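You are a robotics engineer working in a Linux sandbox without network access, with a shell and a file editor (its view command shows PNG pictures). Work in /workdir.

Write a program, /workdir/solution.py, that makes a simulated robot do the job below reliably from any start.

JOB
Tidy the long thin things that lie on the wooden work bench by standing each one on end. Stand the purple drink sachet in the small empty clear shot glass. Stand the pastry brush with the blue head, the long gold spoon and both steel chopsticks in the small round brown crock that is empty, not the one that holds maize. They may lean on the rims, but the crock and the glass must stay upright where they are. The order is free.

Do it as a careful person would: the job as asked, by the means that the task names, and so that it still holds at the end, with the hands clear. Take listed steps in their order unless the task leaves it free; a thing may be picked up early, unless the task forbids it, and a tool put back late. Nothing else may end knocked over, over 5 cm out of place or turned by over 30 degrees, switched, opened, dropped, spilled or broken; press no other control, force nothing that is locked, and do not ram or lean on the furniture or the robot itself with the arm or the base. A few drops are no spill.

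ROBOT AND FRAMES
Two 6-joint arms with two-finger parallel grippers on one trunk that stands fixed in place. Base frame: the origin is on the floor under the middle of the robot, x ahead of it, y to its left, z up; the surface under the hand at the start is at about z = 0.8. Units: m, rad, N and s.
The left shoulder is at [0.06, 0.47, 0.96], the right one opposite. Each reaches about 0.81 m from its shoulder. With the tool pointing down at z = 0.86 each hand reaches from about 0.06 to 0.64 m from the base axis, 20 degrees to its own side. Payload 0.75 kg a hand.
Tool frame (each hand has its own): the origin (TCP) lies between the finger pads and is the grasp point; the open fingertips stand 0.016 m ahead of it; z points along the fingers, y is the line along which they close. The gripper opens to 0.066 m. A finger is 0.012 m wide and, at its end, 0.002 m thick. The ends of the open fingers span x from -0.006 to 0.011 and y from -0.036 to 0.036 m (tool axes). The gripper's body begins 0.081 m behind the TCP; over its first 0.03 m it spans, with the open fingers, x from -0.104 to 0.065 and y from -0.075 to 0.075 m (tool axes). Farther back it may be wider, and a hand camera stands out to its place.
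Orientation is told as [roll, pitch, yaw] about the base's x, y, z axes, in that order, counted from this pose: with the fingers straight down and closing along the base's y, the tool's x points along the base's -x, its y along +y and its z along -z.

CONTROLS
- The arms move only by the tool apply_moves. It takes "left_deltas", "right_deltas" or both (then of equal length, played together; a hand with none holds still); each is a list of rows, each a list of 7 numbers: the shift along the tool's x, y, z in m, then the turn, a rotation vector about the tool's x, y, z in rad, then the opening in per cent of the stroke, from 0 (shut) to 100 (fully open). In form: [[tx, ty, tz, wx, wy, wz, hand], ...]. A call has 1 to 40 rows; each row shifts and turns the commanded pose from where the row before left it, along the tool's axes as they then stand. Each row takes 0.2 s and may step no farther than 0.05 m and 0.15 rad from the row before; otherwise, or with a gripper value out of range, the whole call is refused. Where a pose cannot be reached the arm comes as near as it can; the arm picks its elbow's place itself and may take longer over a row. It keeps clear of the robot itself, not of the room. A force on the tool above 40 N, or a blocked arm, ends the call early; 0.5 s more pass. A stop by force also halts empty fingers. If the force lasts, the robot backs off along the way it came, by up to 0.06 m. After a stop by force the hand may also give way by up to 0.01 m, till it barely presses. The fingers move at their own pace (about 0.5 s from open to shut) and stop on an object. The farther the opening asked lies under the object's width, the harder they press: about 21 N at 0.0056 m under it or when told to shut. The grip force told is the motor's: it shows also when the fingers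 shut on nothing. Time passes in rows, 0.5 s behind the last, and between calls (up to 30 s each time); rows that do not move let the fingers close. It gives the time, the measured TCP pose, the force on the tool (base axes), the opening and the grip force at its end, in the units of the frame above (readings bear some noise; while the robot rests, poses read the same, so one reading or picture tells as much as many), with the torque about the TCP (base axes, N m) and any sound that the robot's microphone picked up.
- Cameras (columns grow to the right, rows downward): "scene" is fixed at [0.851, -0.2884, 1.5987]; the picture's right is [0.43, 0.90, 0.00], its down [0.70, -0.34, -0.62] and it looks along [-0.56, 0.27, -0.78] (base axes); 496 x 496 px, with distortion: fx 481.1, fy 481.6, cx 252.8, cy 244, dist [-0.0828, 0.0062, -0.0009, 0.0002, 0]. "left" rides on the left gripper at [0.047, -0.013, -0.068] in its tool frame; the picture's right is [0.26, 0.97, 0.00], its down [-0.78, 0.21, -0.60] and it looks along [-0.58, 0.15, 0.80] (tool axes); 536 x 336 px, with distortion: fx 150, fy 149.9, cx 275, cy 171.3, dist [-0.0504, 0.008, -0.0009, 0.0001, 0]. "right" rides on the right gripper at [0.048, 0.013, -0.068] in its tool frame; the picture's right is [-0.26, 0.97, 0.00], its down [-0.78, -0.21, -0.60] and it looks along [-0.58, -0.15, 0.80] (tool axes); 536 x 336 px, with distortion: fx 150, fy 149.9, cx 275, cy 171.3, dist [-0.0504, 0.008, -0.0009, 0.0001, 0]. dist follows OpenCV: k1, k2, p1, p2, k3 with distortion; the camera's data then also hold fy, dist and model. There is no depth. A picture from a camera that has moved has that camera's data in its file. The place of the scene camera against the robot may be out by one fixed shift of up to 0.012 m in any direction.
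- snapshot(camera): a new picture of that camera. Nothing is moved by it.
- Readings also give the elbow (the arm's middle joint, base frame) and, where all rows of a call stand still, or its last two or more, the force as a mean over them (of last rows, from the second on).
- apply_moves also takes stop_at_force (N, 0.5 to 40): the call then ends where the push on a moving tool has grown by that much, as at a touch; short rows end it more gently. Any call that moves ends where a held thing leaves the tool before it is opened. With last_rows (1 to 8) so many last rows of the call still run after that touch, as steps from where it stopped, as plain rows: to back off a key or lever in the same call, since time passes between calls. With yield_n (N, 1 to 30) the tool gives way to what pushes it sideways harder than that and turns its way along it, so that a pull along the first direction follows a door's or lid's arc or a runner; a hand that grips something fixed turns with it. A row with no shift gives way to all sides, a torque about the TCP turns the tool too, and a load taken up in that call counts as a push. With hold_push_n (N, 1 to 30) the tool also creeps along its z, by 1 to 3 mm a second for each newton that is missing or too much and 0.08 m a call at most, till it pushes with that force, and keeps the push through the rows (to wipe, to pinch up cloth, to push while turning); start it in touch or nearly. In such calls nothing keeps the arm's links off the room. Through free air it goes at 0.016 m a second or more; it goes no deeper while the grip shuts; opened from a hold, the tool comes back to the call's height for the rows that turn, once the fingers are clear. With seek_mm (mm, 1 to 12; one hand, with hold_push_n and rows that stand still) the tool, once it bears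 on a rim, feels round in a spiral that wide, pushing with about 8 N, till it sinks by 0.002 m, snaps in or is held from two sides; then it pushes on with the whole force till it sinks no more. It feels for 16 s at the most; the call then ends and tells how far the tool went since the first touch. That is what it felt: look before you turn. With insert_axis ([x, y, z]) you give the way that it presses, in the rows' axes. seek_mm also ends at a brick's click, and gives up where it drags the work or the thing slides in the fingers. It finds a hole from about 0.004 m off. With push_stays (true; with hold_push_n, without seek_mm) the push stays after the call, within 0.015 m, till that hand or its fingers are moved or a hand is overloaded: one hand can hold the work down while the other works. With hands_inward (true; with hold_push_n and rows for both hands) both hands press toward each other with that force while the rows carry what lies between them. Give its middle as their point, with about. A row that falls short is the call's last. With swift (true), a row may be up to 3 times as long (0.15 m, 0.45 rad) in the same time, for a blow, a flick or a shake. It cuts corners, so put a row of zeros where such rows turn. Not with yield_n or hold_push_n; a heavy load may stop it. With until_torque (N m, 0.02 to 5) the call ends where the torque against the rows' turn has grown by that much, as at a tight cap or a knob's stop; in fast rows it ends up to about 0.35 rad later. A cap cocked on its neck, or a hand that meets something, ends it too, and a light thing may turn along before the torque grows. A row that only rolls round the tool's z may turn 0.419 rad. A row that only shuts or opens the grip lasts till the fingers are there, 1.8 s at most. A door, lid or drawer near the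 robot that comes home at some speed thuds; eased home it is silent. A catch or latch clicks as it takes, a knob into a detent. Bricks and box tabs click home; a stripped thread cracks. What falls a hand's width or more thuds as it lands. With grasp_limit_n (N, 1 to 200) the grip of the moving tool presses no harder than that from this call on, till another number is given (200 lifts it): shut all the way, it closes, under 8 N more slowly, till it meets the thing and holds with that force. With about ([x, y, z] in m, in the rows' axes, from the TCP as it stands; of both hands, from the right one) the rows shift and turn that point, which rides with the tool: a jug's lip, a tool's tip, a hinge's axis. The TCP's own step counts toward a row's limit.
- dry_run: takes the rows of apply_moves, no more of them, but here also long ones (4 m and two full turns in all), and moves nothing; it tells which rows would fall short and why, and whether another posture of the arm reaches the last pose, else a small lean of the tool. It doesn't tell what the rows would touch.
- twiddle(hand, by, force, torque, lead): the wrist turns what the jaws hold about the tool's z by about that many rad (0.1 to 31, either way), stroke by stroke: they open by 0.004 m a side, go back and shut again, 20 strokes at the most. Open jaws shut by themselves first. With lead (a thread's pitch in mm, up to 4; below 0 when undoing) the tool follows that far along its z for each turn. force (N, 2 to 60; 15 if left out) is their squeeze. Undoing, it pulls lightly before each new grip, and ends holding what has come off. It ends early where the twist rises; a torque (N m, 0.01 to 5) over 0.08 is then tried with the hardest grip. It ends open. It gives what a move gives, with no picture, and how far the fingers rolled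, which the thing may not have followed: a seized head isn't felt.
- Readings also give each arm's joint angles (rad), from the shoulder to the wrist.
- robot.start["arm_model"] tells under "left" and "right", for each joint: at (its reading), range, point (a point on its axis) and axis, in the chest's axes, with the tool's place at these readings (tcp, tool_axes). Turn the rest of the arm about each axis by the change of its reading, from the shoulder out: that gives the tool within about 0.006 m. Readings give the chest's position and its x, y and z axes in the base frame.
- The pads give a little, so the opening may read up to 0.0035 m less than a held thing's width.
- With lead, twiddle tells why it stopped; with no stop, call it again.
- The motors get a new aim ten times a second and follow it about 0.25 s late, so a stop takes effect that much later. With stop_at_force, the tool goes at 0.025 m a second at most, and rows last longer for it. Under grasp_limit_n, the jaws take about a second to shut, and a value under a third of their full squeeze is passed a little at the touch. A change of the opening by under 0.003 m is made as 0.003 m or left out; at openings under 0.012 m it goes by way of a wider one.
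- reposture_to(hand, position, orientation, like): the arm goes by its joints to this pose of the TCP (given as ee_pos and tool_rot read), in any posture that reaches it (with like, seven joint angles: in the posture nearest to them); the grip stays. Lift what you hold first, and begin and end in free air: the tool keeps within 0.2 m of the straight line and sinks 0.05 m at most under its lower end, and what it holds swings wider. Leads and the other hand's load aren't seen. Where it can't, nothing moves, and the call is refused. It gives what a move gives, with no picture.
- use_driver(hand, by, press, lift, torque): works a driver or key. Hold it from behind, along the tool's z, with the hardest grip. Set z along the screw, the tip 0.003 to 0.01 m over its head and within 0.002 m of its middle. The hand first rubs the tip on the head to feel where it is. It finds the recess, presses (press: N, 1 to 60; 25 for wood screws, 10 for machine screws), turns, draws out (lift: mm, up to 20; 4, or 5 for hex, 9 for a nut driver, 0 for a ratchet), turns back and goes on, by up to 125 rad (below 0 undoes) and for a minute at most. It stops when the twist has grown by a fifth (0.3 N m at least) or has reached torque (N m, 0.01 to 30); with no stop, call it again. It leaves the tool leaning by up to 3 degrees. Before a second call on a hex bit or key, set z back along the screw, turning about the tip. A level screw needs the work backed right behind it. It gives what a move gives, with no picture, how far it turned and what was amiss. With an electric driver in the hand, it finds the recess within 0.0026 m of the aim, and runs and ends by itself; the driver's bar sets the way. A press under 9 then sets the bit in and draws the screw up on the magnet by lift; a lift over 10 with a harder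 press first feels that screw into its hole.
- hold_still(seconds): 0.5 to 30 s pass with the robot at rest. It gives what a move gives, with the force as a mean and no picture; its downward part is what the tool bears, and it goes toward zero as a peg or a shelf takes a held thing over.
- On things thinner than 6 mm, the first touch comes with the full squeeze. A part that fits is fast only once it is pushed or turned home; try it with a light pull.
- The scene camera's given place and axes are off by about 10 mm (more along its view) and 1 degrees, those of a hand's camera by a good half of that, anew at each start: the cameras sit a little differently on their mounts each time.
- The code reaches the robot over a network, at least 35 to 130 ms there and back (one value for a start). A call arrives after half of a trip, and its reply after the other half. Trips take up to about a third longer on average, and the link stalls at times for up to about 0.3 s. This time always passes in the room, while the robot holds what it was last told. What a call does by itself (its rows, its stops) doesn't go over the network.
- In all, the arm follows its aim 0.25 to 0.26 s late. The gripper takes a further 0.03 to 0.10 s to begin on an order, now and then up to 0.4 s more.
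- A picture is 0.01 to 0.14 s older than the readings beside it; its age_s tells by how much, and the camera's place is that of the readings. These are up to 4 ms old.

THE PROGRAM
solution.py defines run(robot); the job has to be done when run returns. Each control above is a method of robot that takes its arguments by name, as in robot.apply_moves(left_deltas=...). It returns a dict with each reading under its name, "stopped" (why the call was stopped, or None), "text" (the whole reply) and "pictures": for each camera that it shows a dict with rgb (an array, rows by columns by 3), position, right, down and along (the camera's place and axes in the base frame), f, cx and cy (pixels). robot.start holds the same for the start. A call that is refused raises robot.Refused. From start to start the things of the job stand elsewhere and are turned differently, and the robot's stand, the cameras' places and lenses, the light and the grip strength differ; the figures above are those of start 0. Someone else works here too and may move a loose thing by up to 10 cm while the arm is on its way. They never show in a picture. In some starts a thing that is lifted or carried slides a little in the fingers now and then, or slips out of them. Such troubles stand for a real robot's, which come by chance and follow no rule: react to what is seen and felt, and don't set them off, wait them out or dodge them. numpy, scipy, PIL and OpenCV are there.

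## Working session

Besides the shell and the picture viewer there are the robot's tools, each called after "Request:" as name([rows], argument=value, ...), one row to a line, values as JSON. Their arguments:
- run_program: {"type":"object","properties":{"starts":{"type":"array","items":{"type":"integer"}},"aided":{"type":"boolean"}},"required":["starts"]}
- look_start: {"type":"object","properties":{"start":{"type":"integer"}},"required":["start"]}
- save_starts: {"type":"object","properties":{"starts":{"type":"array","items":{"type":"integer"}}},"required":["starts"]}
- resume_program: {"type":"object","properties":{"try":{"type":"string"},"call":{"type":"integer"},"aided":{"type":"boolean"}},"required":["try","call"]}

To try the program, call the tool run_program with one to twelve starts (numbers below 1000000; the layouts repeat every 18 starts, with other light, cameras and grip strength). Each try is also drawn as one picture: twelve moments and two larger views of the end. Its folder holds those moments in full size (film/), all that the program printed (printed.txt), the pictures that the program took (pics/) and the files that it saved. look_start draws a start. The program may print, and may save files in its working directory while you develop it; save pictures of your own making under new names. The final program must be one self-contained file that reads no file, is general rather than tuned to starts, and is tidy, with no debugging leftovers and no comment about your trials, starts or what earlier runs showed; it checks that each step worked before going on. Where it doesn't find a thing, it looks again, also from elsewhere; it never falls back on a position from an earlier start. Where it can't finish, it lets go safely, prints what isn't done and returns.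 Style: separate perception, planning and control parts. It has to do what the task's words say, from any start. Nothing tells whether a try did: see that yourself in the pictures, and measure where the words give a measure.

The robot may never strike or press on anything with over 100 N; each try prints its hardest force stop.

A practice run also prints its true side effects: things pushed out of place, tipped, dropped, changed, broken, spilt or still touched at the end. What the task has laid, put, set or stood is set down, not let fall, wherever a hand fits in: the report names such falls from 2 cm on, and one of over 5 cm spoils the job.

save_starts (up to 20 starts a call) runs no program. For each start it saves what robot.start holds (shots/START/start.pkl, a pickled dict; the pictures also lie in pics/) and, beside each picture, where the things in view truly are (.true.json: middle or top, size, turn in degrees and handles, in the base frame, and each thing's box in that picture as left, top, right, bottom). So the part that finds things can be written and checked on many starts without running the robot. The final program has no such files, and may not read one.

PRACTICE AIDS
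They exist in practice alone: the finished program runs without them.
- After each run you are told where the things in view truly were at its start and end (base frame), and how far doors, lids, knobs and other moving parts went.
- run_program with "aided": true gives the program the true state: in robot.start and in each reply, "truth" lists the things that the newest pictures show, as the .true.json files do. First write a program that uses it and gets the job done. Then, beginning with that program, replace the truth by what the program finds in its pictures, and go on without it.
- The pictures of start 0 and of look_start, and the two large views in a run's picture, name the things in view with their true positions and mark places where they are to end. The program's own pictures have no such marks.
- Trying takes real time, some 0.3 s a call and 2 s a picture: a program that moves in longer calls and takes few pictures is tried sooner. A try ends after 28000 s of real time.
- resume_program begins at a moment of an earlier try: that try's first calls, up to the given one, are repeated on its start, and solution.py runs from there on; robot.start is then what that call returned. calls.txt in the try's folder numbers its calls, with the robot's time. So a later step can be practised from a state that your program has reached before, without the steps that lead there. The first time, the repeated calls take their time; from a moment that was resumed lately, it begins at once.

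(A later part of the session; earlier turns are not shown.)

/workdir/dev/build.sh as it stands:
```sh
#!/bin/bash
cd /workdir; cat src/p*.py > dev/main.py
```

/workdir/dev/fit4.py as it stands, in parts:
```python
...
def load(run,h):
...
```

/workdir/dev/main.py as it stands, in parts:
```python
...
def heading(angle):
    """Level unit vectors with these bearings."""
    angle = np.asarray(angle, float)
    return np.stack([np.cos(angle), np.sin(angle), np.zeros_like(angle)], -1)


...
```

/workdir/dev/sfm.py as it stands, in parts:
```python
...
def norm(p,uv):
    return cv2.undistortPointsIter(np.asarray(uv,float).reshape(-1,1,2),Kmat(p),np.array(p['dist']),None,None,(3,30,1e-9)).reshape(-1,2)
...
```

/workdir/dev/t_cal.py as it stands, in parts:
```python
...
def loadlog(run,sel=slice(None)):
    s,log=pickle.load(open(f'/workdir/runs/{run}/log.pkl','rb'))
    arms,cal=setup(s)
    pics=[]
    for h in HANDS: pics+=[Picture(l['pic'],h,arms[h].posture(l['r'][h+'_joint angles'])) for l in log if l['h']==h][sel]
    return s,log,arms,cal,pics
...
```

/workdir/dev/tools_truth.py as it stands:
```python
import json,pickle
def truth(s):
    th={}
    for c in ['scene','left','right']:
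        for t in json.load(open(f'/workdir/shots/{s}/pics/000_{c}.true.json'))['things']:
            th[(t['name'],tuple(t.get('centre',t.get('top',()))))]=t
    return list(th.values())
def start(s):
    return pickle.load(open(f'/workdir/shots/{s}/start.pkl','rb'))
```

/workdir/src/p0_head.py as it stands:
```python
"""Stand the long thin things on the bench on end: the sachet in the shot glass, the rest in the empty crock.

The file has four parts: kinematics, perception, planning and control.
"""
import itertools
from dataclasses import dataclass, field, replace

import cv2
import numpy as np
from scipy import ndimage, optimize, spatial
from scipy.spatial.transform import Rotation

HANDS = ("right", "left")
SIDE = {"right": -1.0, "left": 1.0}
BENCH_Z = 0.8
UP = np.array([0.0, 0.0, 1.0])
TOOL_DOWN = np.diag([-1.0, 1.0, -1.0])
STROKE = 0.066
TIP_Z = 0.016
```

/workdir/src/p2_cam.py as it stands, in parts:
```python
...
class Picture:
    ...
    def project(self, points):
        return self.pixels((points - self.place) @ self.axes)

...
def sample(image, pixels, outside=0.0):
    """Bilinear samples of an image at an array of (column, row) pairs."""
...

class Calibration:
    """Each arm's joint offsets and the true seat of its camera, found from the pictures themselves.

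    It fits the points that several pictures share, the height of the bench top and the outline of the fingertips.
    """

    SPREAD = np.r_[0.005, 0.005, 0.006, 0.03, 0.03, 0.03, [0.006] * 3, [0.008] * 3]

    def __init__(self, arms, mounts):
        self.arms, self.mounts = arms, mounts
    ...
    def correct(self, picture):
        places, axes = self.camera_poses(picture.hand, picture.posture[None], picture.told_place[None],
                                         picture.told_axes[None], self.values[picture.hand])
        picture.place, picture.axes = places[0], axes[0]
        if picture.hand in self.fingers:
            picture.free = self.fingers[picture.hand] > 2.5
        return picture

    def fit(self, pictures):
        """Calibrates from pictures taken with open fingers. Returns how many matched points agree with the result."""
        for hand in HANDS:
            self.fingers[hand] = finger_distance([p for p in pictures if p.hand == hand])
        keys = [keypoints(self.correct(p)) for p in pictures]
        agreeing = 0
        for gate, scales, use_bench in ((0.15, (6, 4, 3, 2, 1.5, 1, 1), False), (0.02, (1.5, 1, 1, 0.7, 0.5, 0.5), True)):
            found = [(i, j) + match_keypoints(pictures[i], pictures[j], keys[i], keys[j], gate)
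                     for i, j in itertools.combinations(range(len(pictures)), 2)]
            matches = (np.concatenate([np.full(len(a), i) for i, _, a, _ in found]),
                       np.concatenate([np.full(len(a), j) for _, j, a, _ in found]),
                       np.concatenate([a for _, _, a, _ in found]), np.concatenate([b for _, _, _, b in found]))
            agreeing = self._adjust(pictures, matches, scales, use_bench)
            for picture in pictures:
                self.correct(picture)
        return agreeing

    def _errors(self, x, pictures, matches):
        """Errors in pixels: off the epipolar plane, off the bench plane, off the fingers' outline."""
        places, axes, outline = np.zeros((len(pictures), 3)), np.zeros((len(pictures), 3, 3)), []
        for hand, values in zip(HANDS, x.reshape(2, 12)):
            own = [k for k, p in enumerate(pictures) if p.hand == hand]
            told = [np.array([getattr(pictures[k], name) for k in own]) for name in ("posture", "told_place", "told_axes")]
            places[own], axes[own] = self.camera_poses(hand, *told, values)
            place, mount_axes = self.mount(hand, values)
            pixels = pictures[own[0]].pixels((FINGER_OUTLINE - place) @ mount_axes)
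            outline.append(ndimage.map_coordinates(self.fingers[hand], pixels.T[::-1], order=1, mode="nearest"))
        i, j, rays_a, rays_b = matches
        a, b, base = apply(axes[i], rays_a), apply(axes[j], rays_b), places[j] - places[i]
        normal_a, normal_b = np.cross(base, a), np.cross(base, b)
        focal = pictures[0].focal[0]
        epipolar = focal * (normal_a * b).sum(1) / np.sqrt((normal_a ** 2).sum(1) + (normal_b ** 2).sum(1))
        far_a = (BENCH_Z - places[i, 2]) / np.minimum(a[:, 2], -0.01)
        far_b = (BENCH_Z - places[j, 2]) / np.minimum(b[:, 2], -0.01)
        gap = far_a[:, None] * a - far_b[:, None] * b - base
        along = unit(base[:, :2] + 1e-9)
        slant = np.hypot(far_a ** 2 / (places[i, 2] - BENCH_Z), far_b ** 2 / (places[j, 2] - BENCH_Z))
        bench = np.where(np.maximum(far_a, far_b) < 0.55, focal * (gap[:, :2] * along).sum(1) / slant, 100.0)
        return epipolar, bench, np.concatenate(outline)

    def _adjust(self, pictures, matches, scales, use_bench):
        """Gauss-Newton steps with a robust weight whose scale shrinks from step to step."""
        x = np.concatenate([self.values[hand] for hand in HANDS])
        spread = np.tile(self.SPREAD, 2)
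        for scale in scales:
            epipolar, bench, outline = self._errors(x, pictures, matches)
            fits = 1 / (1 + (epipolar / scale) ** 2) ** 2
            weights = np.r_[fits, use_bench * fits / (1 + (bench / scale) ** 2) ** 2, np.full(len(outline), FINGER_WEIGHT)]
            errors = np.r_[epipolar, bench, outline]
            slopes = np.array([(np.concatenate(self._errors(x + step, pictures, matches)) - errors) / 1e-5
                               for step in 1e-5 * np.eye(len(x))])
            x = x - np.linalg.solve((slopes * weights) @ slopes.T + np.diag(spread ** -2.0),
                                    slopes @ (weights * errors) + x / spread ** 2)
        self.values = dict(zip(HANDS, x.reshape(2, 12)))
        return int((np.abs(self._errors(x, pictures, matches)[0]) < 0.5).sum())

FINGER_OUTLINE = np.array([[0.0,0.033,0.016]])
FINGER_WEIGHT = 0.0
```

View /workdir/pics/a.png

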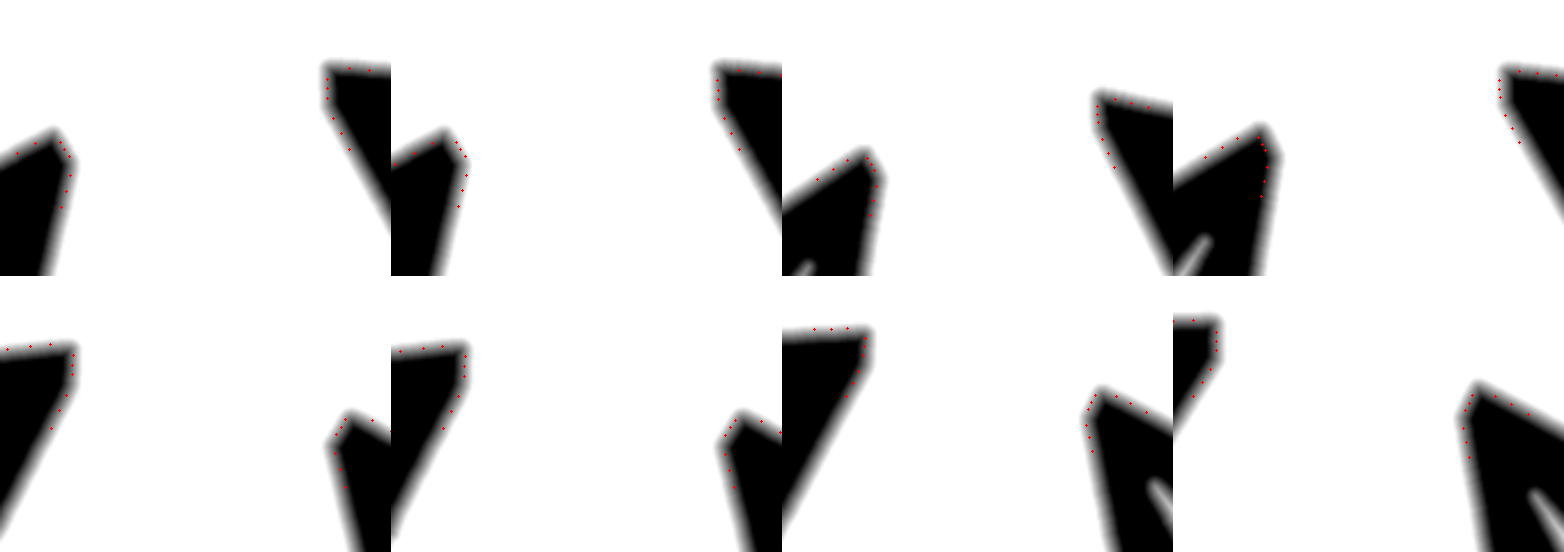

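```bash
cd /workdir; python3 - <<'E'
s=open('src/p2_cam.py').read()
s=s[:s.index("\nFINGER_OUTLINE = np.array([[0.0")]
s=s.replace("""class Calibration:
""","""def finger_outline():
    \"\"\"Points (tool frame) on the edges that bound the open fingertips as the hand's camera sees them.\"\"\"
    inner = STROKE / 2
    points = [(x, inner, TIP_Z) for x in (0.0015, 0.004, 0.006)]
    for back in (0.004, 0.009, 0.014):
        points += [(TIP_X[0] - FINGER_FLARE * back, inner, TIP_Z - back),
                   (TIP_X[1] + FINGER_FLARE * back, inner + 0.002 + FINGER_THICKENING * back, TIP_Z - back)]
    return np.concatenate([points, np.array(points) * [1, -1, 1]])


class Calibration:
""")
s=s.replace("FINGER_OUTLINE","finger_outline()")
s=s.replace("""            weights = np.r_[fits, use_bench * fits / (1 + (bench / scale) ** 2) ** 2, np.full(len(outline), FINGER_WEIGHT)]
""","""            weights = np.r_[fits, fine * fits / (1 + (bench / scale) ** 2) ** 2, fine * 8 / (1 + (outline / 3) ** 2)]
""").replace("use_bench","fine")
open('src/p2_cam.py','w').write(s)
s=open('src/p0_head.py').read()
s=s.replace("TIP_Z = 0.016\n","TIP_Z = 0.016\nTIP_X = (-0.001, 0.0086)\nFINGER_FLARE = 0.2\nFINGER_THICKENING = 0.41\n")
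open('src/p0_head.py','w').write(s)
E
dev/build.sh; python3 dev/t_cal.py 004_start0 005_start0 004_start21 005_start6 | grep -E "^(right|left|00)"
cat > dev/t_ortho.py <<'E'
from t_cal import *
from tools_truth import truth
def grid(res=0.001,x=(0.22,0.78),y=(-0.62,0.62),z=0.802):
    X,Y=np.meshgrid(np.arange(*x,res),np.arange(*y,res),indexing='ij'); return np.stack([X,Y,np.full_like(X,z)],-1)
def draw_truth(im,s,res=0.001,x0=.22,y0=-.62):
    for t in truth(s%18):
        if 'centre' not in t or 'size' not in t: continue
        c=np.array(t['centre'][:2]); d=heading(np.radians(t.get('yaw',0)))[:2]
        f=lambda p:(int(round((p[1]-y0)/res*16)),int(round((p[0]-x0)/res*16)))
        if t['size'][0]>3*t['size'][1]:
            for e in (-1,1):
                n=np.array([-d[1],d[0]]); q=c+e*d*t['size'][0]/2
                cv2.line(im,f(q+e*d*.004),f(q+e*d*.02),(255,0,0),1,cv2.LINE_AA,4); cv2.line(im,f(q+n*.008),f(q+n*.02),(255,0,0),1,cv2.LINE_AA,4)
        else: cv2.circle(im,f(c),int(t['size'][0]/2/res*16),(255,0,0),1,cv2.LINE_AA,4)
if __name__=='__main__':
    ims=[]
    for run in sys.argv[1:]:
        s,log,arms,cal,pics=loadlog(run,slice(0,11)); cal.values,cal.fingers,_=pickle.load(open(f'/workdir/runs/{run}/cal0.pkl','rb'))
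        G=grid(); acc=0;W=1e-9
        for p in pics:
            cal.correct(p); u=p.project(G); d=np.linalg.norm(G-p.place,axis=-1)
            w=(sample(p.free.astype(np.float32),u)>.99)*((p.place[2]-.8)/d**2)**4
            acc=acc+sample(p.rgb,u)*w[...,None]; W=W+w
        im=(acc/W[...,None]).astype(np.uint8); draw_truth(im,int(run.split('start')[1])); ims.append(im)
    cv2.imwrite('pics/a.png',np.vstack(ims)[...,::-1])
E
python3 dev/t_ortho.py 004_start0 004_start21
```

```text
004_start0 4035 8.235824584960938
right [-0.58 -0.28  0.26  1.8  -1.25 -0.87] [ 2.24 -1.55 13.37] [ 0.52 -0.36 -0.08]
left [ 0.35 -0.1  -0.17 -1.3  -0.92  1.66] [-3.11 -4.94 13.05] [ 0.09  0.34 -0.18]
004_start0 4661 8.648701190948486
right [-0.63 -0.11  0.15  1.83 -1.25 -0.85] [ 2.21 -1.54 13.43] [ 0.56 -0.33 -0.12]
left [ 0.4  -0.1  -0.15 -1.34 -0.91  1.68] [-2.99 -4.82 12.92] [ 0.1   0.28 -0.16]
005_start0 3132 7.82732081413269
right [-0.5  -0.16  0.17  1.83 -1.29 -0.83] [ 2.21 -1.5  13.35] [ 0.58 -0.34 -0.15]
left [ 0.32 -0.03 -0.26 -1.3  -0.9   1.69] [-3.16 -4.68 12.62] [ 0.07  0.33 -0.18]
005_start0 4600 7.309275388717651
right [-0.6  -0.36  0.38  1.84 -1.32 -0.91] [ 2.31 -1.5  13.29] [ 0.55 -0.38 -0.08]
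left [ 0.39  0.04 -0.25 -1.32 -0.94  1.67] [-3.08 -4.81 12.92] [ 0.1   0.31 -0.19]
004_start21 5256 12.405026197433472
right [-1.14 -0.05  0.14  2.08  0.41 -1.1 ] [-0.21 -5.61 -1.3 ] [-0.04 -0.51  0.4 ]
left [-0.52 -0.05  0.03  0.14 -1.93 -0.25] [-0.02  3.48 -2.  ] [ 0.4  -0.42 -0.33]
004_start21 5990 13.866221904754639
right [-1.12 -0.03  0.21  2.08  0.4  -1.09] [-0.2  -5.65 -1.17] [-0.04 -0.51  0.41]
left [-0.63 -0.06  0.16  0.16 -1.95 -0.16] [-0.06  3.68 -2.46] [ 0.36 -0.41 -0.37]
005_start6 5908 16.60182762145996
right [-0.57  0.01 -0.77  2.74  1.91  0.05] [-4.31  0.16  2.2 ] [0.07 0.2  0.18]
left [-0.09 -0.24 -0.04  0.73  1.57 -0.23] [6.92 3.24 6.58] [-0.03 -0.35  0.08]
005_start6 7444 20.842079401016235
right [-0.83 -0.11 -0.72  2.66  1.98  0.08] [-4.46  0.26  2.24] [0.1  0.27 0.15]
left [-0.21 -0.48  0.13  0.85  1.44 -0.17] [7.08 3.2  6.78] [ 0.02 -0.4   0.  ]
```

View /workdir/pics/a.png

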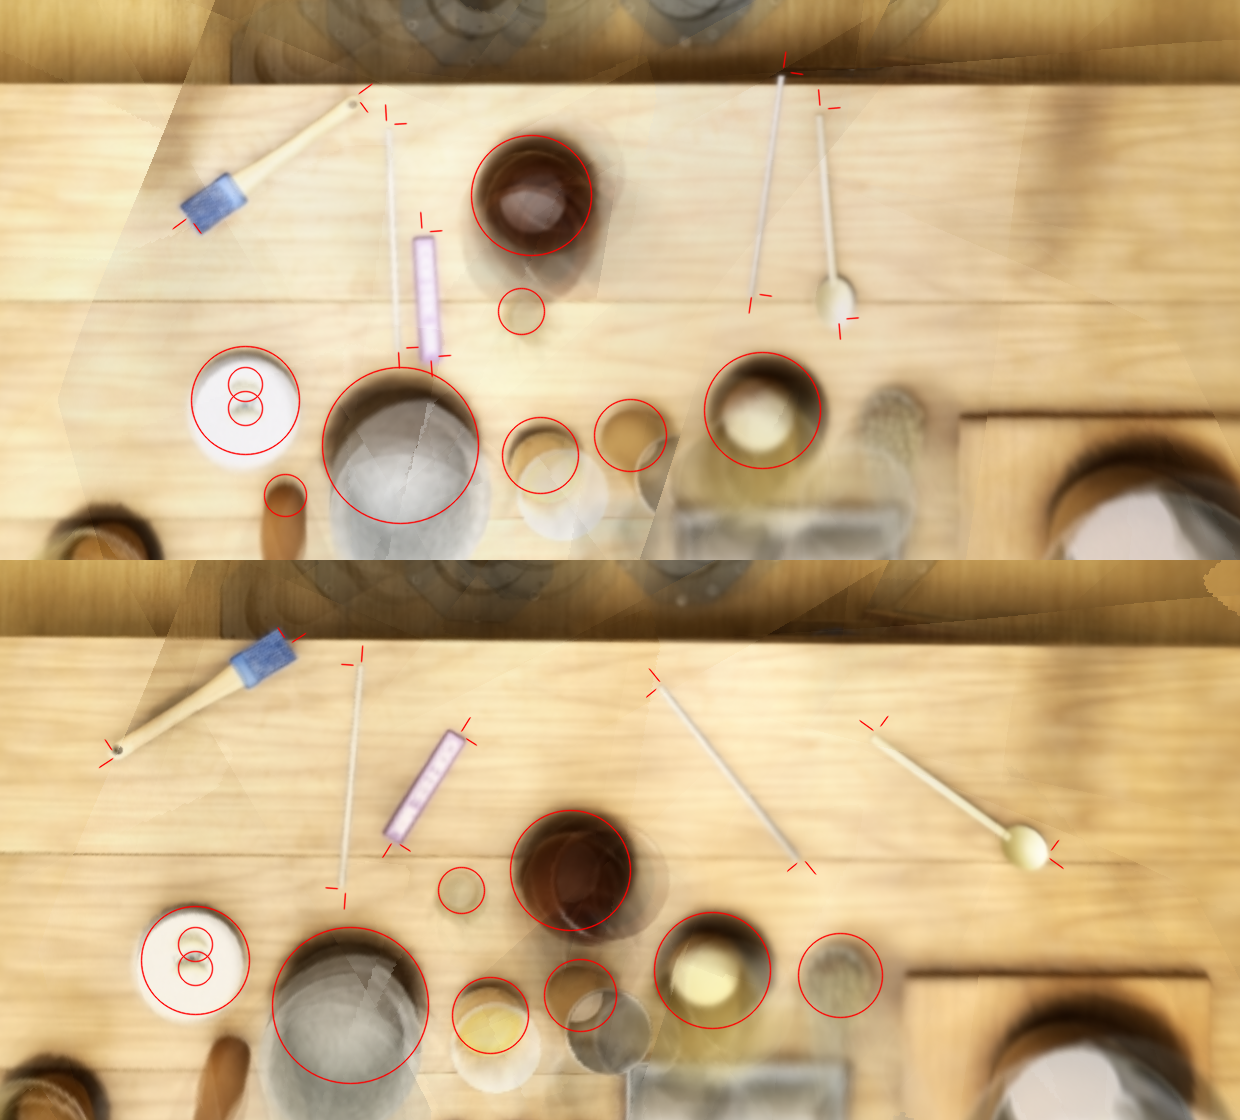

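```bash
cd /workdir; ls; ls src dev runs; cat src/p0_head.py src/p1_kin.py
```

```text
dev
pics
runs
shots
solution.py
src
start0
dev:
__pycache__
base.py
build.sh
chk.py
fit1.py
fit2.py
fit3.py
fit4.py
main.py
mont.py
sfm.py
t_cal.py
t_fing.py
t_fing2.py
t_ortho.py
tools_truth.py

runs:
002_start3
003_start0
004_start0
004_start21
005_start0
005_start6

src:
p0_head.py
p1_kin.py
p2_cam.py
"""Stand the long thin things on the bench on end: the sachet in the shot glass, the rest in the empty crock.

The file has four parts: kinematics, perception, planning and control.
"""
import itertools
from dataclasses import dataclass, field, replace

import cv2
import numpy as np
from scipy import ndimage, optimize, spatial
from scipy.spatial.transform import Rotation

HANDS = ("right", "left")
SIDE = {"right": -1.0, "left": 1.0}
BENCH_Z = 0.8
UP = np.array([0.0, 0.0, 1.0])
TOOL_DOWN = np.diag([-1.0, 1.0, -1.0])
STROKE = 0.066
TIP_Z = 0.016
TIP_X = (-0.001, 0.0086)
FINGER_FLARE = 0.2
FINGER_THICKENING = 0.41


# ----------------------------------------------------------------------------------------------------------------
# Kinematics
# ----------------------------------------------------------------------------------------------------------------

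def unit(v):
    v = np.asarray(v, float)
    return v / np.linalg.norm(v, axis=-1, keepdims=True)


def heading(angle):
    """Level unit vectors with these bearings."""
    angle = np.asarray(angle, float)
    return np.stack([np.cos(angle), np.sin(angle), np.zeros_like(angle)], -1)


def wrap(angle):
    return (angle + np.pi) % (2 * np.pi) - np.pi


def turn(vector):
    """Rotation matrices of rotation vectors."""
    return Rotation.from_rotvec(vector).as_matrix()


def turn_vector(matrix):
    return Rotation.from_matrix(matrix).as_rotvec()


def about(axis, angle):
    """Rotation matrices about the x (0), y (1) or z (2) axis."""
    angle = np.asarray(angle, float)
    i, j = (axis + 1) % 3, (axis + 2) % 3
    matrix = np.zeros(angle.shape + (3, 3))
    matrix[..., axis, axis] = 1.0
    matrix[..., i, i] = matrix[..., j, j] = np.cos(angle)
    matrix[..., j, i] = np.sin(angle)
    matrix[..., i, j] = -np.sin(angle)
    return matrix


def apply(matrices, vectors):
    return np.einsum("...ij,...j->...i", matrices, vectors)


class ArmModel:
    """Closed-form kinematics of one arm, for any batch of postures.

    A posture holds six angles: waist bearing, upper arm dip, elbow bend, forearm roll, wrist pitch, wrist roll.
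    """

    JOINTS = [0, 1, 3, 4, 5, 6]
    WRIST_TO_TOOL = np.array([[0.0, 0.0, 1.0], [0.0, 1.0, 0.0], [-1.0, 0.0, 0.0]])

    def __init__(self, model, chest_place, chest_axes):
        points = np.array(model["point"])[self.JOINTS] @ chest_axes + chest_place
        axes = np.array(model["axis"])[self.JOINTS] @ chest_axes
        tcp = np.array(model["tcp"]) @ chest_axes + chest_place
        tool = (np.array(model["tool_axes"]) @ chest_axes).T
        self.shoulder, elbow, wrist = points[1], points[2], points[4]
        self.upper = np.linalg.norm(elbow - self.shoulder)
        self.fore = np.linalg.norm(wrist - elbow)
        self.hand = np.linalg.norm(tcp - wrist)
        readings = np.array(model["at"])[self.JOINTS]
        posture = self.solve(tcp, tool, np.sign(readings[4]))
        self.sign = np.sign((self.joint_axes(posture)[1] * axes).sum(1))
        self.zero = posture - self.sign * readings
        self.limits = np.sort(self.zero[:, None] + self.sign[:, None] * np.array(model["range"])[self.JOINTS], 1)

    def posture(self, readings):
        return self.zero + self.sign * np.array(readings)[self.JOINTS]

    def readings(self, posture):
        return np.insert(self.sign * (posture - self.zero), 2, 0.0)

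    def frames(self, q):
        """Elbow, wrist and TCP places, and the axes of the forearm and of the tool."""
        waist = about(2, q[..., 0])
        forearm = waist @ about(1, q[..., 1] + q[..., 2])
        elbow = self.shoulder + self.upper * (waist @ about(1, q[..., 1]))[..., 0]
        wrist = elbow + self.fore * forearm[..., 0]
        tool = forearm @ about(0, q[..., 3]) @ about(1, q[..., 4]) @ about(0, q[..., 5]) @ self.WRIST_TO_TOOL
        return elbow, wrist, wrist + self.hand * tool[..., 2], forearm, tool

    def pose(self, q):
        _, _, tcp, _, tool = self.frames(q)
        return tcp, tool

    def joint_axes(self, q):
        """A point on each joint's axis, and the axis."""
        elbow, wrist, _, forearm, tool = self.frames(q)
        shoulder = np.broadcast_to(self.shoulder, wrist.shape)
        pitch = (forearm @ about(0, q[..., 3]))[..., 1]
        axes = [np.broadcast_to(UP, wrist.shape), forearm[..., 1], forearm[..., 1], forearm[..., 0], pitch, tool[..., 2]]
        return np.stack([shoulder, shoulder, elbow, wrist, wrist, wrist], -2), np.stack(axes, -2)

    def solve(self, tcp, tool, branch=1.0):
        """Elbow-up postures for tool poses, with the wrist pitch of the branch's sign. NaN where out of reach."""
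        reach = tcp - self.hand * tool[..., 2] - self.shoulder
        length = np.linalg.norm(reach, axis=-1)
        bearing = np.arctan2(reach[..., 1], reach[..., 0])
        cosine = (length ** 2 - self.upper ** 2 - self.fore ** 2) / (2 * self.upper * self.fore)
        bend = np.arccos(np.where(np.abs(cosine) <= 1.0, cosine, np.nan))
        dip = -np.arcsin(reach[..., 2] / length)
        dip = dip - np.arctan2(self.fore * np.sin(bend), self.upper + self.fore * np.cos(bend))
        forearm = about(2, bearing) @ about(1, dip + bend)
        m = np.swapaxes(forearm, -1, -2) @ tool @ self.WRIST_TO_TOOL.T
        pitch = branch * np.arccos(np.clip(m[..., 0, 0], -1.0, 1.0))
        fore_roll = np.arctan2(branch * m[..., 1, 0], -branch * m[..., 2, 0])
        wrist_roll = np.arctan2(branch * m[..., 0, 1], branch * m[..., 0, 2])
        return np.stack([bearing, dip, bend, fore_roll, pitch, wrist_roll], -1)
```

```bash
cd /workdir; cat src/p2_cam.py; cat dev/build.sh dev/base.py dev/t_cal.py dev/t_ortho.py dev/tools_truth.py; cat solution.py
```

```text
# ----------------------------------------------------------------------------------------------------------------
# Perception: cameras and their calibration
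# ----------------------------------------------------------------------------------------------------------------

class Picture:
    """One picture with its camera. `place` and `axes` are the told pose until the calibration corrects them."""

    def __init__(self, data, hand, posture):
        self.rgb = np.ascontiguousarray(data["rgb"][..., :3], np.uint8)
        self.hand, self.posture = hand, posture
        self.told_place = self.place = np.array(data["position"], float)
        axes = np.array([data["right"], data["down"], data["along"]], float).T
        self.told_axes = self.axes = Rotation.from_matrix(axes).as_matrix()
        self.focal = np.array([data["f"], data.get("fy", data["f"])], float)
        self.centre = np.array([data["cx"], data["cy"]], float) - 0.5
        self.dist = np.array(data.get("dist", np.zeros(5)), float)
        self.free = np.ones(self.rgb.shape[:2], bool)

    def pixels(self, local):
        """Pixels of points given in the camera's axes; far outside the picture for points that it can't show."""
        depth = np.maximum(local[..., 2], 1e-6)
        x, y = local[..., 0] / depth, local[..., 1] / depth
        r2 = x * x + y * y
        k1, k2, p1, p2, k3 = self.dist
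        corner = 1.5 * ((np.array(self.rgb.shape[1::-1]) / 2 / self.focal) ** 2).sum()
        hidden = (r2 > corner) | (local[..., 2] < 0.005)
        r2 = np.minimum(r2, corner)
        gain = 1 + r2 * (k1 + r2 * (k2 + r2 * k3))
        bent = np.stack([x * gain + 2 * p1 * x * y + p2 * (r2 + 2 * x * x),
                         y * gain + p1 * (r2 + 2 * y * y) + 2 * p2 * x * y], -1)
        return np.where(hidden[..., None], -1e4, bent * self.focal + self.centre)

    def project(self, points):
        return self.pixels((points - self.place) @ self.axes)

    def local_rays(self, pixels):
        matrix = np.array([[self.focal[0], 0, self.centre[0]], [0, self.focal[1], self.centre[1]], [0, 0, 1]])
        flat = cv2.undistortPointsIter(np.asarray(pixels, float).reshape(-1, 1, 2), matrix, self.dist, None, None,
                                       (cv2.TERM_CRITERIA_COUNT, 20, 0)).reshape(-1, 2)
        return unit(np.c_[flat, np.ones(len(flat))])

    def on_level(self, pixels, z):
        """Where the pixels' rays meet the level plane at height z."""
        rays = self.local_rays(pixels) @ self.axes.T
        return self.place + rays * ((z - self.place[2]) / np.minimum(rays[:, 2:], -1e-6))


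def sample(image, pixels, outside=0.0):
    """Bilinear samples of an image at an array of (column, row) pairs."""
    flat = pixels.reshape(-1, 2).astype(np.float32)
    width = 1024
    padded = np.zeros((-(-len(flat) // width) * width, 2), np.float32)
    padded[:len(flat)] = flat
    values = cv2.remap(image, padded.reshape(-1, width, 2), None, cv2.INTER_LINEAR,
                       borderMode=cv2.BORDER_CONSTANT, borderValue=(outside,) * 4)
    return values.reshape((-1,) + image.shape[2:])[:len(flat)].reshape(pixels.shape[:-1] + image.shape[2:])


def finger_distance(pictures):
    """Signed distance in pixels to the open fingers' outline: the part that stays dark in one hand's pictures."""
    zoom = 3
    bright = np.percentile([p.rgb.max(2) for p in pictures], 85, axis=0).astype(np.float32)
    low, high = np.percentile(bright[90:220, 170:380], [8, 75])
    big = cv2.resize(bright, None, fx=zoom, fy=zoom, interpolation=cv2.INTER_CUBIC)
    parts, _ = ndimage.label(big < (low + high) / 2)
    large = np.flatnonzero(np.bincount(parts.ravel()) > 0.01 * parts.size)
    fingers = np.isin(parts, large[large > 0])
    distance = np.where(fingers, 0.5 - ndimage.distance_transform_edt(fingers),
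                        ndimage.distance_transform_edt(~fingers) - 0.5) / zoom
    return cv2.resize(distance.astype(np.float32), bright.shape[::-1], interpolation=cv2.INTER_AREA)


def keypoints(picture):
    """Rays (camera axes) and descriptors of a picture's SIFT points."""
    grey = cv2.resize(cv2.cvtColor(picture.rgb, cv2.COLOR_RGB2GRAY), None, fx=2, fy=2, interpolation=cv2.INTER_CUBIC)
    mask = cv2.resize(cv2.erode(picture.free.astype(np.uint8), np.ones((7, 7), np.uint8)), grey.shape[::-1])
    points, descriptors = cv2.SIFT_create(contrastThreshold=0.015).detectAndCompute(grey, mask)
    if descriptors is None:
        return np.zeros((0, 3)), np.zeros((0, 128), np.float32)
    small = np.array([p.size < 16 for p in points])
    pixels = (np.array([p.pt for p in points]) - 0.75) / 2
    return picture.local_rays(pixels[small]), np.sqrt(descriptors / descriptors.sum(1, keepdims=True))[small]


def match_keypoints(first, second, keys_a, keys_b, gate):
    """Pairs of rays that look alike and lie within `gate` rad of each other's epipolar plane."""
    (rays_a, looks_a), (rays_b, looks_b) = keys_a, keys_b
    if min(len(rays_a), len(rays_b)) < 10 or np.linalg.norm(second.place - first.place) < 0.02:
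        return np.zeros((0, 3)), np.zeros((0, 3))
    a, b = (rays_a @ first.axes.T).astype(np.float32), (rays_b @ second.axes.T).astype(np.float32)
    base = unit(second.place - first.place).astype(np.float32)
    normals = unit(np.cross(base, a)).astype(np.float32)
    likeness = looks_a @ looks_b.T
    likeness[(np.abs(normals @ b.T) > gate) | ((a @ base)[:, None] < (b @ base)[None] - gate)] = 0
    rows, best = np.arange(len(a)), likeness.argmax(1)
    top = likeness[rows, best]
    mutual = likeness.argmax(0)[best] == rows
    likeness[rows, best] = 0
    good = mutual & (top > 0.88) & (1 - top < 0.55 * (1 - likeness.max(1)))
    return rays_a[good], rays_b[best[good]]


def finger_outline():
    """Points (tool frame) on the edges that bound the open fingertips as the hand's camera sees them."""
    inner = STROKE / 2
    points = [(x, inner, TIP_Z) for x in (0.0015, 0.004, 0.006)]
    for back in (0.004, 0.009, 0.014):
        points += [(TIP_X[0] - FINGER_FLARE * back, inner, TIP_Z - back),
                   (TIP_X[1] + FINGER_FLARE * back, inner + 0.002 + FINGER_THICKENING * back, TIP_Z - back)]
    return np.concatenate([points, np.array(points) * [1, -1, 1]])


class Calibration:
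    """Each arm's joint offsets and the true seat of its camera, found from the pictures themselves.

    It fits the points that several pictures share, the height of the bench top and the outline of the fingertips.
    """

    SPREAD = np.r_[0.005, 0.005, 0.006, 0.03, 0.03, 0.03, [0.006] * 3, [0.008] * 3]

    def __init__(self, arms, mounts):
        self.arms, self.mounts = arms, mounts
        self.values = {hand: np.zeros(12) for hand in HANDS}
        self.fingers = {}

    def offsets(self, hand):
        return self.values[hand][:6]

    def mount(self, hand, values=None):
        """The camera's place and axes in the tool frame."""
        values = self.values[hand] if values is None else values
        place, axes = self.mounts[hand]
        return place + axes @ values[6:9], axes @ turn(values[9:12])

    def camera_poses(self, hand, postures, places, axes, values):
        points, joint_axes = self.arms[hand].joint_axes(postures)
        places, axes = places + axes @ values[6:9], axes @ turn(values[9:12])
        for joint in range(5, -1, -1):
            shift = turn(joint_axes[:, joint] * values[joint])
            places, axes = points[:, joint] + apply(shift, places - points[:, joint]), shift @ axes
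        return places, axes

    def correct(self, picture):
        places, axes = self.camera_poses(picture.hand, picture.posture[None], picture.told_place[None],
                                         picture.told_axes[None], self.values[picture.hand])
        picture.place, picture.axes = places[0], axes[0]
        if picture.hand in self.fingers:
            picture.free = self.fingers[picture.hand] > 2.5
        return picture

    def fit(self, pictures):
        """Calibrates from pictures taken with open fingers. Returns how many matched points agree with the result."""
        for hand in HANDS:
            self.fingers[hand] = finger_distance([p for p in pictures if p.hand == hand])
        keys = [keypoints(self.correct(p)) for p in pictures]
        agreeing = 0
        for gate, scales, fine in ((0.15, (6, 4, 3, 2, 1.5, 1, 1), False), (0.02, (1.5, 1, 1, 0.7, 0.5, 0.5), True)):
            found = [(i, j) + match_keypoints(pictures[i], pictures[j], keys[i], keys[j], gate)
                     for i, j in itertools.combinations(range(len(pictures)), 2)]
            matches = (np.concatenate([np.full(len(a), i) for i, _, a, _ in found]),
                       np.concatenate([np.full(len(a), j) for _, j, a, _ in found]),
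                       np.concatenate([a for _, _, a, _ in found]), np.concatenate([b for _, _, _, b in found]))
            agreeing = self._adjust(pictures, matches, scales, fine)
            for picture in pictures:
                self.correct(picture)
        return agreeing

    def _errors(self, x, pictures, matches):
        """Errors in pixels: off the epipolar plane, off the bench plane, off the fingers' outline."""
        places, axes, outline = np.zeros((len(pictures), 3)), np.zeros((len(pictures), 3, 3)), []
        for hand, values in zip(HANDS, x.reshape(2, 12)):
            own = [k for k, p in enumerate(pictures) if p.hand == hand]
            told = [np.array([getattr(pictures[k], name) for k in own]) for name in ("posture", "told_place", "told_axes")]
            places[own], axes[own] = self.camera_poses(hand, *told, values)
            place, mount_axes = self.mount(hand, values)
            pixels = pictures[own[0]].pixels((finger_outline() - place) @ mount_axes)
            outline.append(ndimage.map_coordinates(self.fingers[hand], pixels.T[::-1], order=1, mode="nearest"))
        i, j, rays_a, rays_b = matches
        a, b, base = apply(axes[i], rays_a), apply(axes[j], rays_b), places[j] - places[i]
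        normal_a, normal_b = np.cross(base, a), np.cross(base, b)
        focal = pictures[0].focal[0]
        epipolar = focal * (normal_a * b).sum(1) / np.sqrt((normal_a ** 2).sum(1) + (normal_b ** 2).sum(1))
        far_a = (BENCH_Z - places[i, 2]) / np.minimum(a[:, 2], -0.01)
        far_b = (BENCH_Z - places[j, 2]) / np.minimum(b[:, 2], -0.01)
        gap = far_a[:, None] * a - far_b[:, None] * b - base
        along = unit(base[:, :2] + 1e-9)
        slant = np.hypot(far_a ** 2 / (places[i, 2] - BENCH_Z), far_b ** 2 / (places[j, 2] - BENCH_Z))
        bench = np.where(np.maximum(far_a, far_b) < 0.55, focal * (gap[:, :2] * along).sum(1) / slant, 100.0)
        return epipolar, bench, np.concatenate(outline)

    def _adjust(self, pictures, matches, scales, fine):
        """Gauss-Newton steps with a robust weight whose scale shrinks from step to step."""
        x = np.concatenate([self.values[hand] for hand in HANDS])
        spread = np.tile(self.SPREAD, 2)
        for scale in scales:
            epipolar, bench, outline = self._errors(x, pictures, matches)
            fits = 1 / (1 + (epipolar / scale) ** 2) ** 2
            weights = np.r_[fits, fine * fits / (1 + (bench / scale) ** 2) ** 2, fine * 8 / (1 + (outline / 3) ** 2)]
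            errors = np.r_[epipolar, bench, outline]
            slopes = np.array([(np.concatenate(self._errors(x + step, pictures, matches)) - errors) / 1e-5
                               for step in 1e-5 * np.eye(len(x))])
            x = x - np.linalg.solve((slopes * weights) @ slopes.T + np.diag(spread ** -2.0),
                                    slopes @ (weights * errors) + x / spread ** 2)
        self.values = dict(zip(HANDS, x.reshape(2, 12)))
        return int((np.abs(self._errors(x, pictures, matches)[0]) < 0.5).sum())
#!/bin/bash
cd /workdir; cat src/p*.py > dev/main.py
import numpy as np, pickle, time
from scipy.spatial.transform import Rotation as Rot, Slerp
R0=np.diag([-1.,1.,-1.])
def rpy2R(rpy): return Rot.from_euler('xyz',rpy).as_matrix()@R0
def R2rpy(R): return Rot.from_matrix(R@R0.T).as_euler('xyz')
def rv(v): return Rot.from_rotvec(v).as_matrix()
def logR(R): return Rot.from_matrix(R).as_rotvec()
def pose(r,h): return np.array(r[h+'_ee_pos']),rpy2R(r[h+'_tool_rot'])
def rows_to(p0,Ra,p1,Rb,op,step=0.04,turn=0.12):
    w=logR(Ra.T@Rb); n=int(max(1,np.ceil(np.linalg.norm(p1-p0)/step),np.ceil(np.linalg.norm(w)/turn)))
    rows=[];R=Ra
    for i in range(n):
        rows.append([*(R.T@(p1-p0)/n),*(w/n),op]); R=R@rv(w/n)
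    return [[float(x) for x in r] for r in rows]

IDX=[0,1,3,4,5,6]
class Kin:
    def __init__(s,m,chest):
        s.q0=np.array(m['at'])[IDX]; s.rng=np.array(m['range'])[IDX]
        s.pt=np.array(m['point'])[IDX]+chest; a=np.array(m['axis'])[IDX]; s.ax=a/np.linalg.norm(a,axis=1)[:,None]
        s.tcp=np.array(m['tcp'])+chest
        s.Rt=Rot.from_matrix(np.array(m['tool_axes']).T).as_matrix()
    def chain(s,q):
        R=np.eye(3);t=np.zeros(3);P=[];A=[]
        for i in range(6):
            P.append(R@s.pt[i]+t);A.append(R@s.ax[i])
            E=rv(s.ax[i]*(q[i]-s.q0[i])); t=t+R@(s.pt[i]-E@s.pt[i]); R=R@E
        return R@s.tcp+t,R@s.Rt,np.array(P),np.array(A)
    def fk(s,q): return s.chain(q)[:2]
    def ik(s,p,R,q):
        q=np.array(q,float)
        for it in range(100):
            t,Q,P,A=s.chain(q)
            e=np.r_[p-t,0.3*logR(R@Q.T)]
            if np.linalg.norm(e)<1e-4: return q
            J=np.vstack([np.cross(A,t-P).T,0.3*A.T])
            dq=np.linalg.solve(J.T@J+1e-4*np.eye(6),J.T@e); dq*=min(1,0.3/np.abs(dq).max())
            q=np.clip(q+dq,s.rng[:,0]+.03,s.rng[:,1]-.03)
        return None
def joints(r,h): return np.array(r[h+'_joint angles'])[IDX]
def q7(q): return [float(x) for x in np.insert(q,2,0.)]
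import sys,pickle,time; sys.path.insert(0,'/workdir/dev')
from main import *
np.set_printoptions(precision=2,suppress=True,linewidth=170)
def setup(s):
    arms={h:ArmModel(s['arm_model'][h],np.array(s['chest position']),np.array(s['chest axes'])) for h in HANDS}
    mounts={}
    for h in HANDS:
        p=Picture(s['pictures'][h],h,None); t=np.array(s[h+'_ee_pos']); R=Rotation.from_euler('xyz',s[h+'_tool_rot']).as_matrix()@TOOL_DOWN
        mounts[h]=(R.T@(p.place-t),R.T@p.axes)
    return arms,Calibration(arms,mounts)
def loadlog(run,sel=slice(None)):
    s,log=pickle.load(open(f'/workdir/runs/{run}/log.pkl','rb'))
    arms,cal=setup(s)
    pics=[]
    for h in HANDS: pics+=[Picture(l['pic'],h,arms[h].posture(l['r'][h+'_joint angles'])) for l in log if l['h']==h][sel]
    return s,log,arms,cal,pics
if __name__=='__main__':
    for run in sys.argv[1:]:
        for k,sel in enumerate((slice(0,11),slice(11,22))):
            s,log,arms,cal,pics=loadlog(run,sel)
            if k==0:
                for h in HANDS:
                    a=arms[h]; print(a.sign,a.zero,a.upper,a.fore,a.hand,a.shoulder); 
                    print(max(np.abs(a.pose(a.posture(l['r'][h+'_joint angles']))[0]-l['r'][h+'_ee_pos']).max() for l in log if l['h']==h))
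                print(a.limits)
            t=time.time(); n=cal.fit(pics); print(run,n,time.time()-t)
            for h in HANDS: v=cal.values[h]; print(h,np.degrees(v[:6]),v[6:9]*1000,np.degrees(v[9:]))
            pickle.dump((cal.values,cal.fingers,cal.mounts),open(f'/workdir/runs/{run}/cal{k}.pkl','wb'))
from t_cal import *
from tools_truth import truth
def grid(res=0.001,x=(0.22,0.78),y=(-0.62,0.62),z=0.802):
    X,Y=np.meshgrid(np.arange(*x,res),np.arange(*y,res),indexing='ij'); return np.stack([X,Y,np.full_like(X,z)],-1)
def draw_truth(im,s,res=0.001,x0=.22,y0=-.62):
    for t in truth(s%18):
        if 'centre' not in t or 'size' not in t: continue
        c=np.array(t['centre'][:2]); d=heading(np.radians(t.get('yaw',0)))[:2]
        f=lambda p:(int(round((p[1]-y0)/res*16)),int(round((p[0]-x0)/res*16)))
        if t['size'][0]>3*t['size'][1]:
            for e in (-1,1):
                n=np.array([-d[1],d[0]]); q=c+e*d*t['size'][0]/2
                cv2.line(im,f(q+e*d*.004),f(q+e*d*.02),(255,0,0),1,cv2.LINE_AA,4); cv2.line(im,f(q+n*.008),f(q+n*.02),(255,0,0),1,cv2.LINE_AA,4)
        else: cv2.circle(im,f(c),int(t['size'][0]/2/res*16),(255,0,0),1,cv2.LINE_AA,4)
if __name__=='__main__':
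    ims=[]
    for run in sys.argv[1:]:
        s,log,arms,cal,pics=loadlog(run,slice(0,11)); cal.values,cal.fingers,_=pickle.load(open(f'/workdir/runs/{run}/cal0.pkl','rb'))
        G=grid(); acc=0;W=1e-9
        for p in pics:
            cal.correct(p); u=p.project(G); d=np.linalg.norm(G-p.place,axis=-1)
            w=(sample(p.free.astype(np.float32),u)>.99)*((p.place[2]-.8)/d**2)**4
            acc=acc+sample(p.rgb,u)*w[...,None]; W=W+w
        im=(acc/W[...,None]).astype(np.uint8); draw_truth(im,int(run.split('start')[1])); ims.append(im)
    cv2.imwrite('pics/a.png',np.vstack(ims)[...,::-1])
import json,pickle
def truth(s):
    th={}
    for c in ['scene','left','right']:
        for t in json.load(open(f'/workdir/shots/{s}/pics/000_{c}.true.json'))['things']:
            th[(t['name'],tuple(t.get('centre',t.get('top',()))))]=t
    return list(th.values())
def start(s):
    return pickle.load(open(f'/workdir/shots/{s}/start.pkl','rb'))
import sys; sys.path.insert(0,'/workdir/dev')
from base import *
def run(robot):
    r=robot.start; log=[]
    rng=np.random.default_rng(2)
    K={h:Kin(r['arm_model'][h],np.array(r['chest position'])) for h in ('left','right')}
    def park(h):
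        s=1 if h=='left' else -1
        return robot.reposture_to(hand=h,position=[0.3,0.5*s,1.12],orientation=[0,0,0])
    for h in ('right','left'):
        o='left' if h=='right' else 'right'; s=1 if h=='left' else -1
        r=park(o)
        k=K[h]
        n=0
        while n<36:
            q=np.array([rng.uniform(0,1.1),rng.uniform(-.7,.7),rng.uniform(.5,2.2),rng.uniform(-2.6,2.6) if n%3 else rng.uniform(-.6,.6),rng.uniform(.3,1.8),rng.uniform(-2.8,2.8)])
            p,R=k.fk(q)
            low=min(p[2],(p+R@[-.12,0,-.1])[2],(p+R@[0,.08,-.1])[2],(p+R@[0,-.08,-.1])[2])
            if not(.28<p[0]<.55 and -.05<s*p[1]<.45 and (0.93 if p[0]<.45 else 1.02)<low and p[2]<1.2 and R[2,2]<0.05): continue
            if (R@[-.58,0,.8])[2]>0.1: continue
            try: r=robot.reposture_to(hand=h,position=p.tolist(),orientation=R2rpy(R).tolist(),like=q7(q))
            except robot.Refused as e: print('refused',e); continue
            r=robot.hold_still(seconds=0.5)
            sn=robot.snapshot(camera=h); n+=1
            log.append(dict(h=h,r={a:b for a,b in r.items() if a not in('truth','pictures')},cmd=(p,R,q),pic=sn['pictures'][h],truth=sn.get('truth')))
    pickle.dump((dict(robot.start),log),open('log.pkl','wb'))
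```

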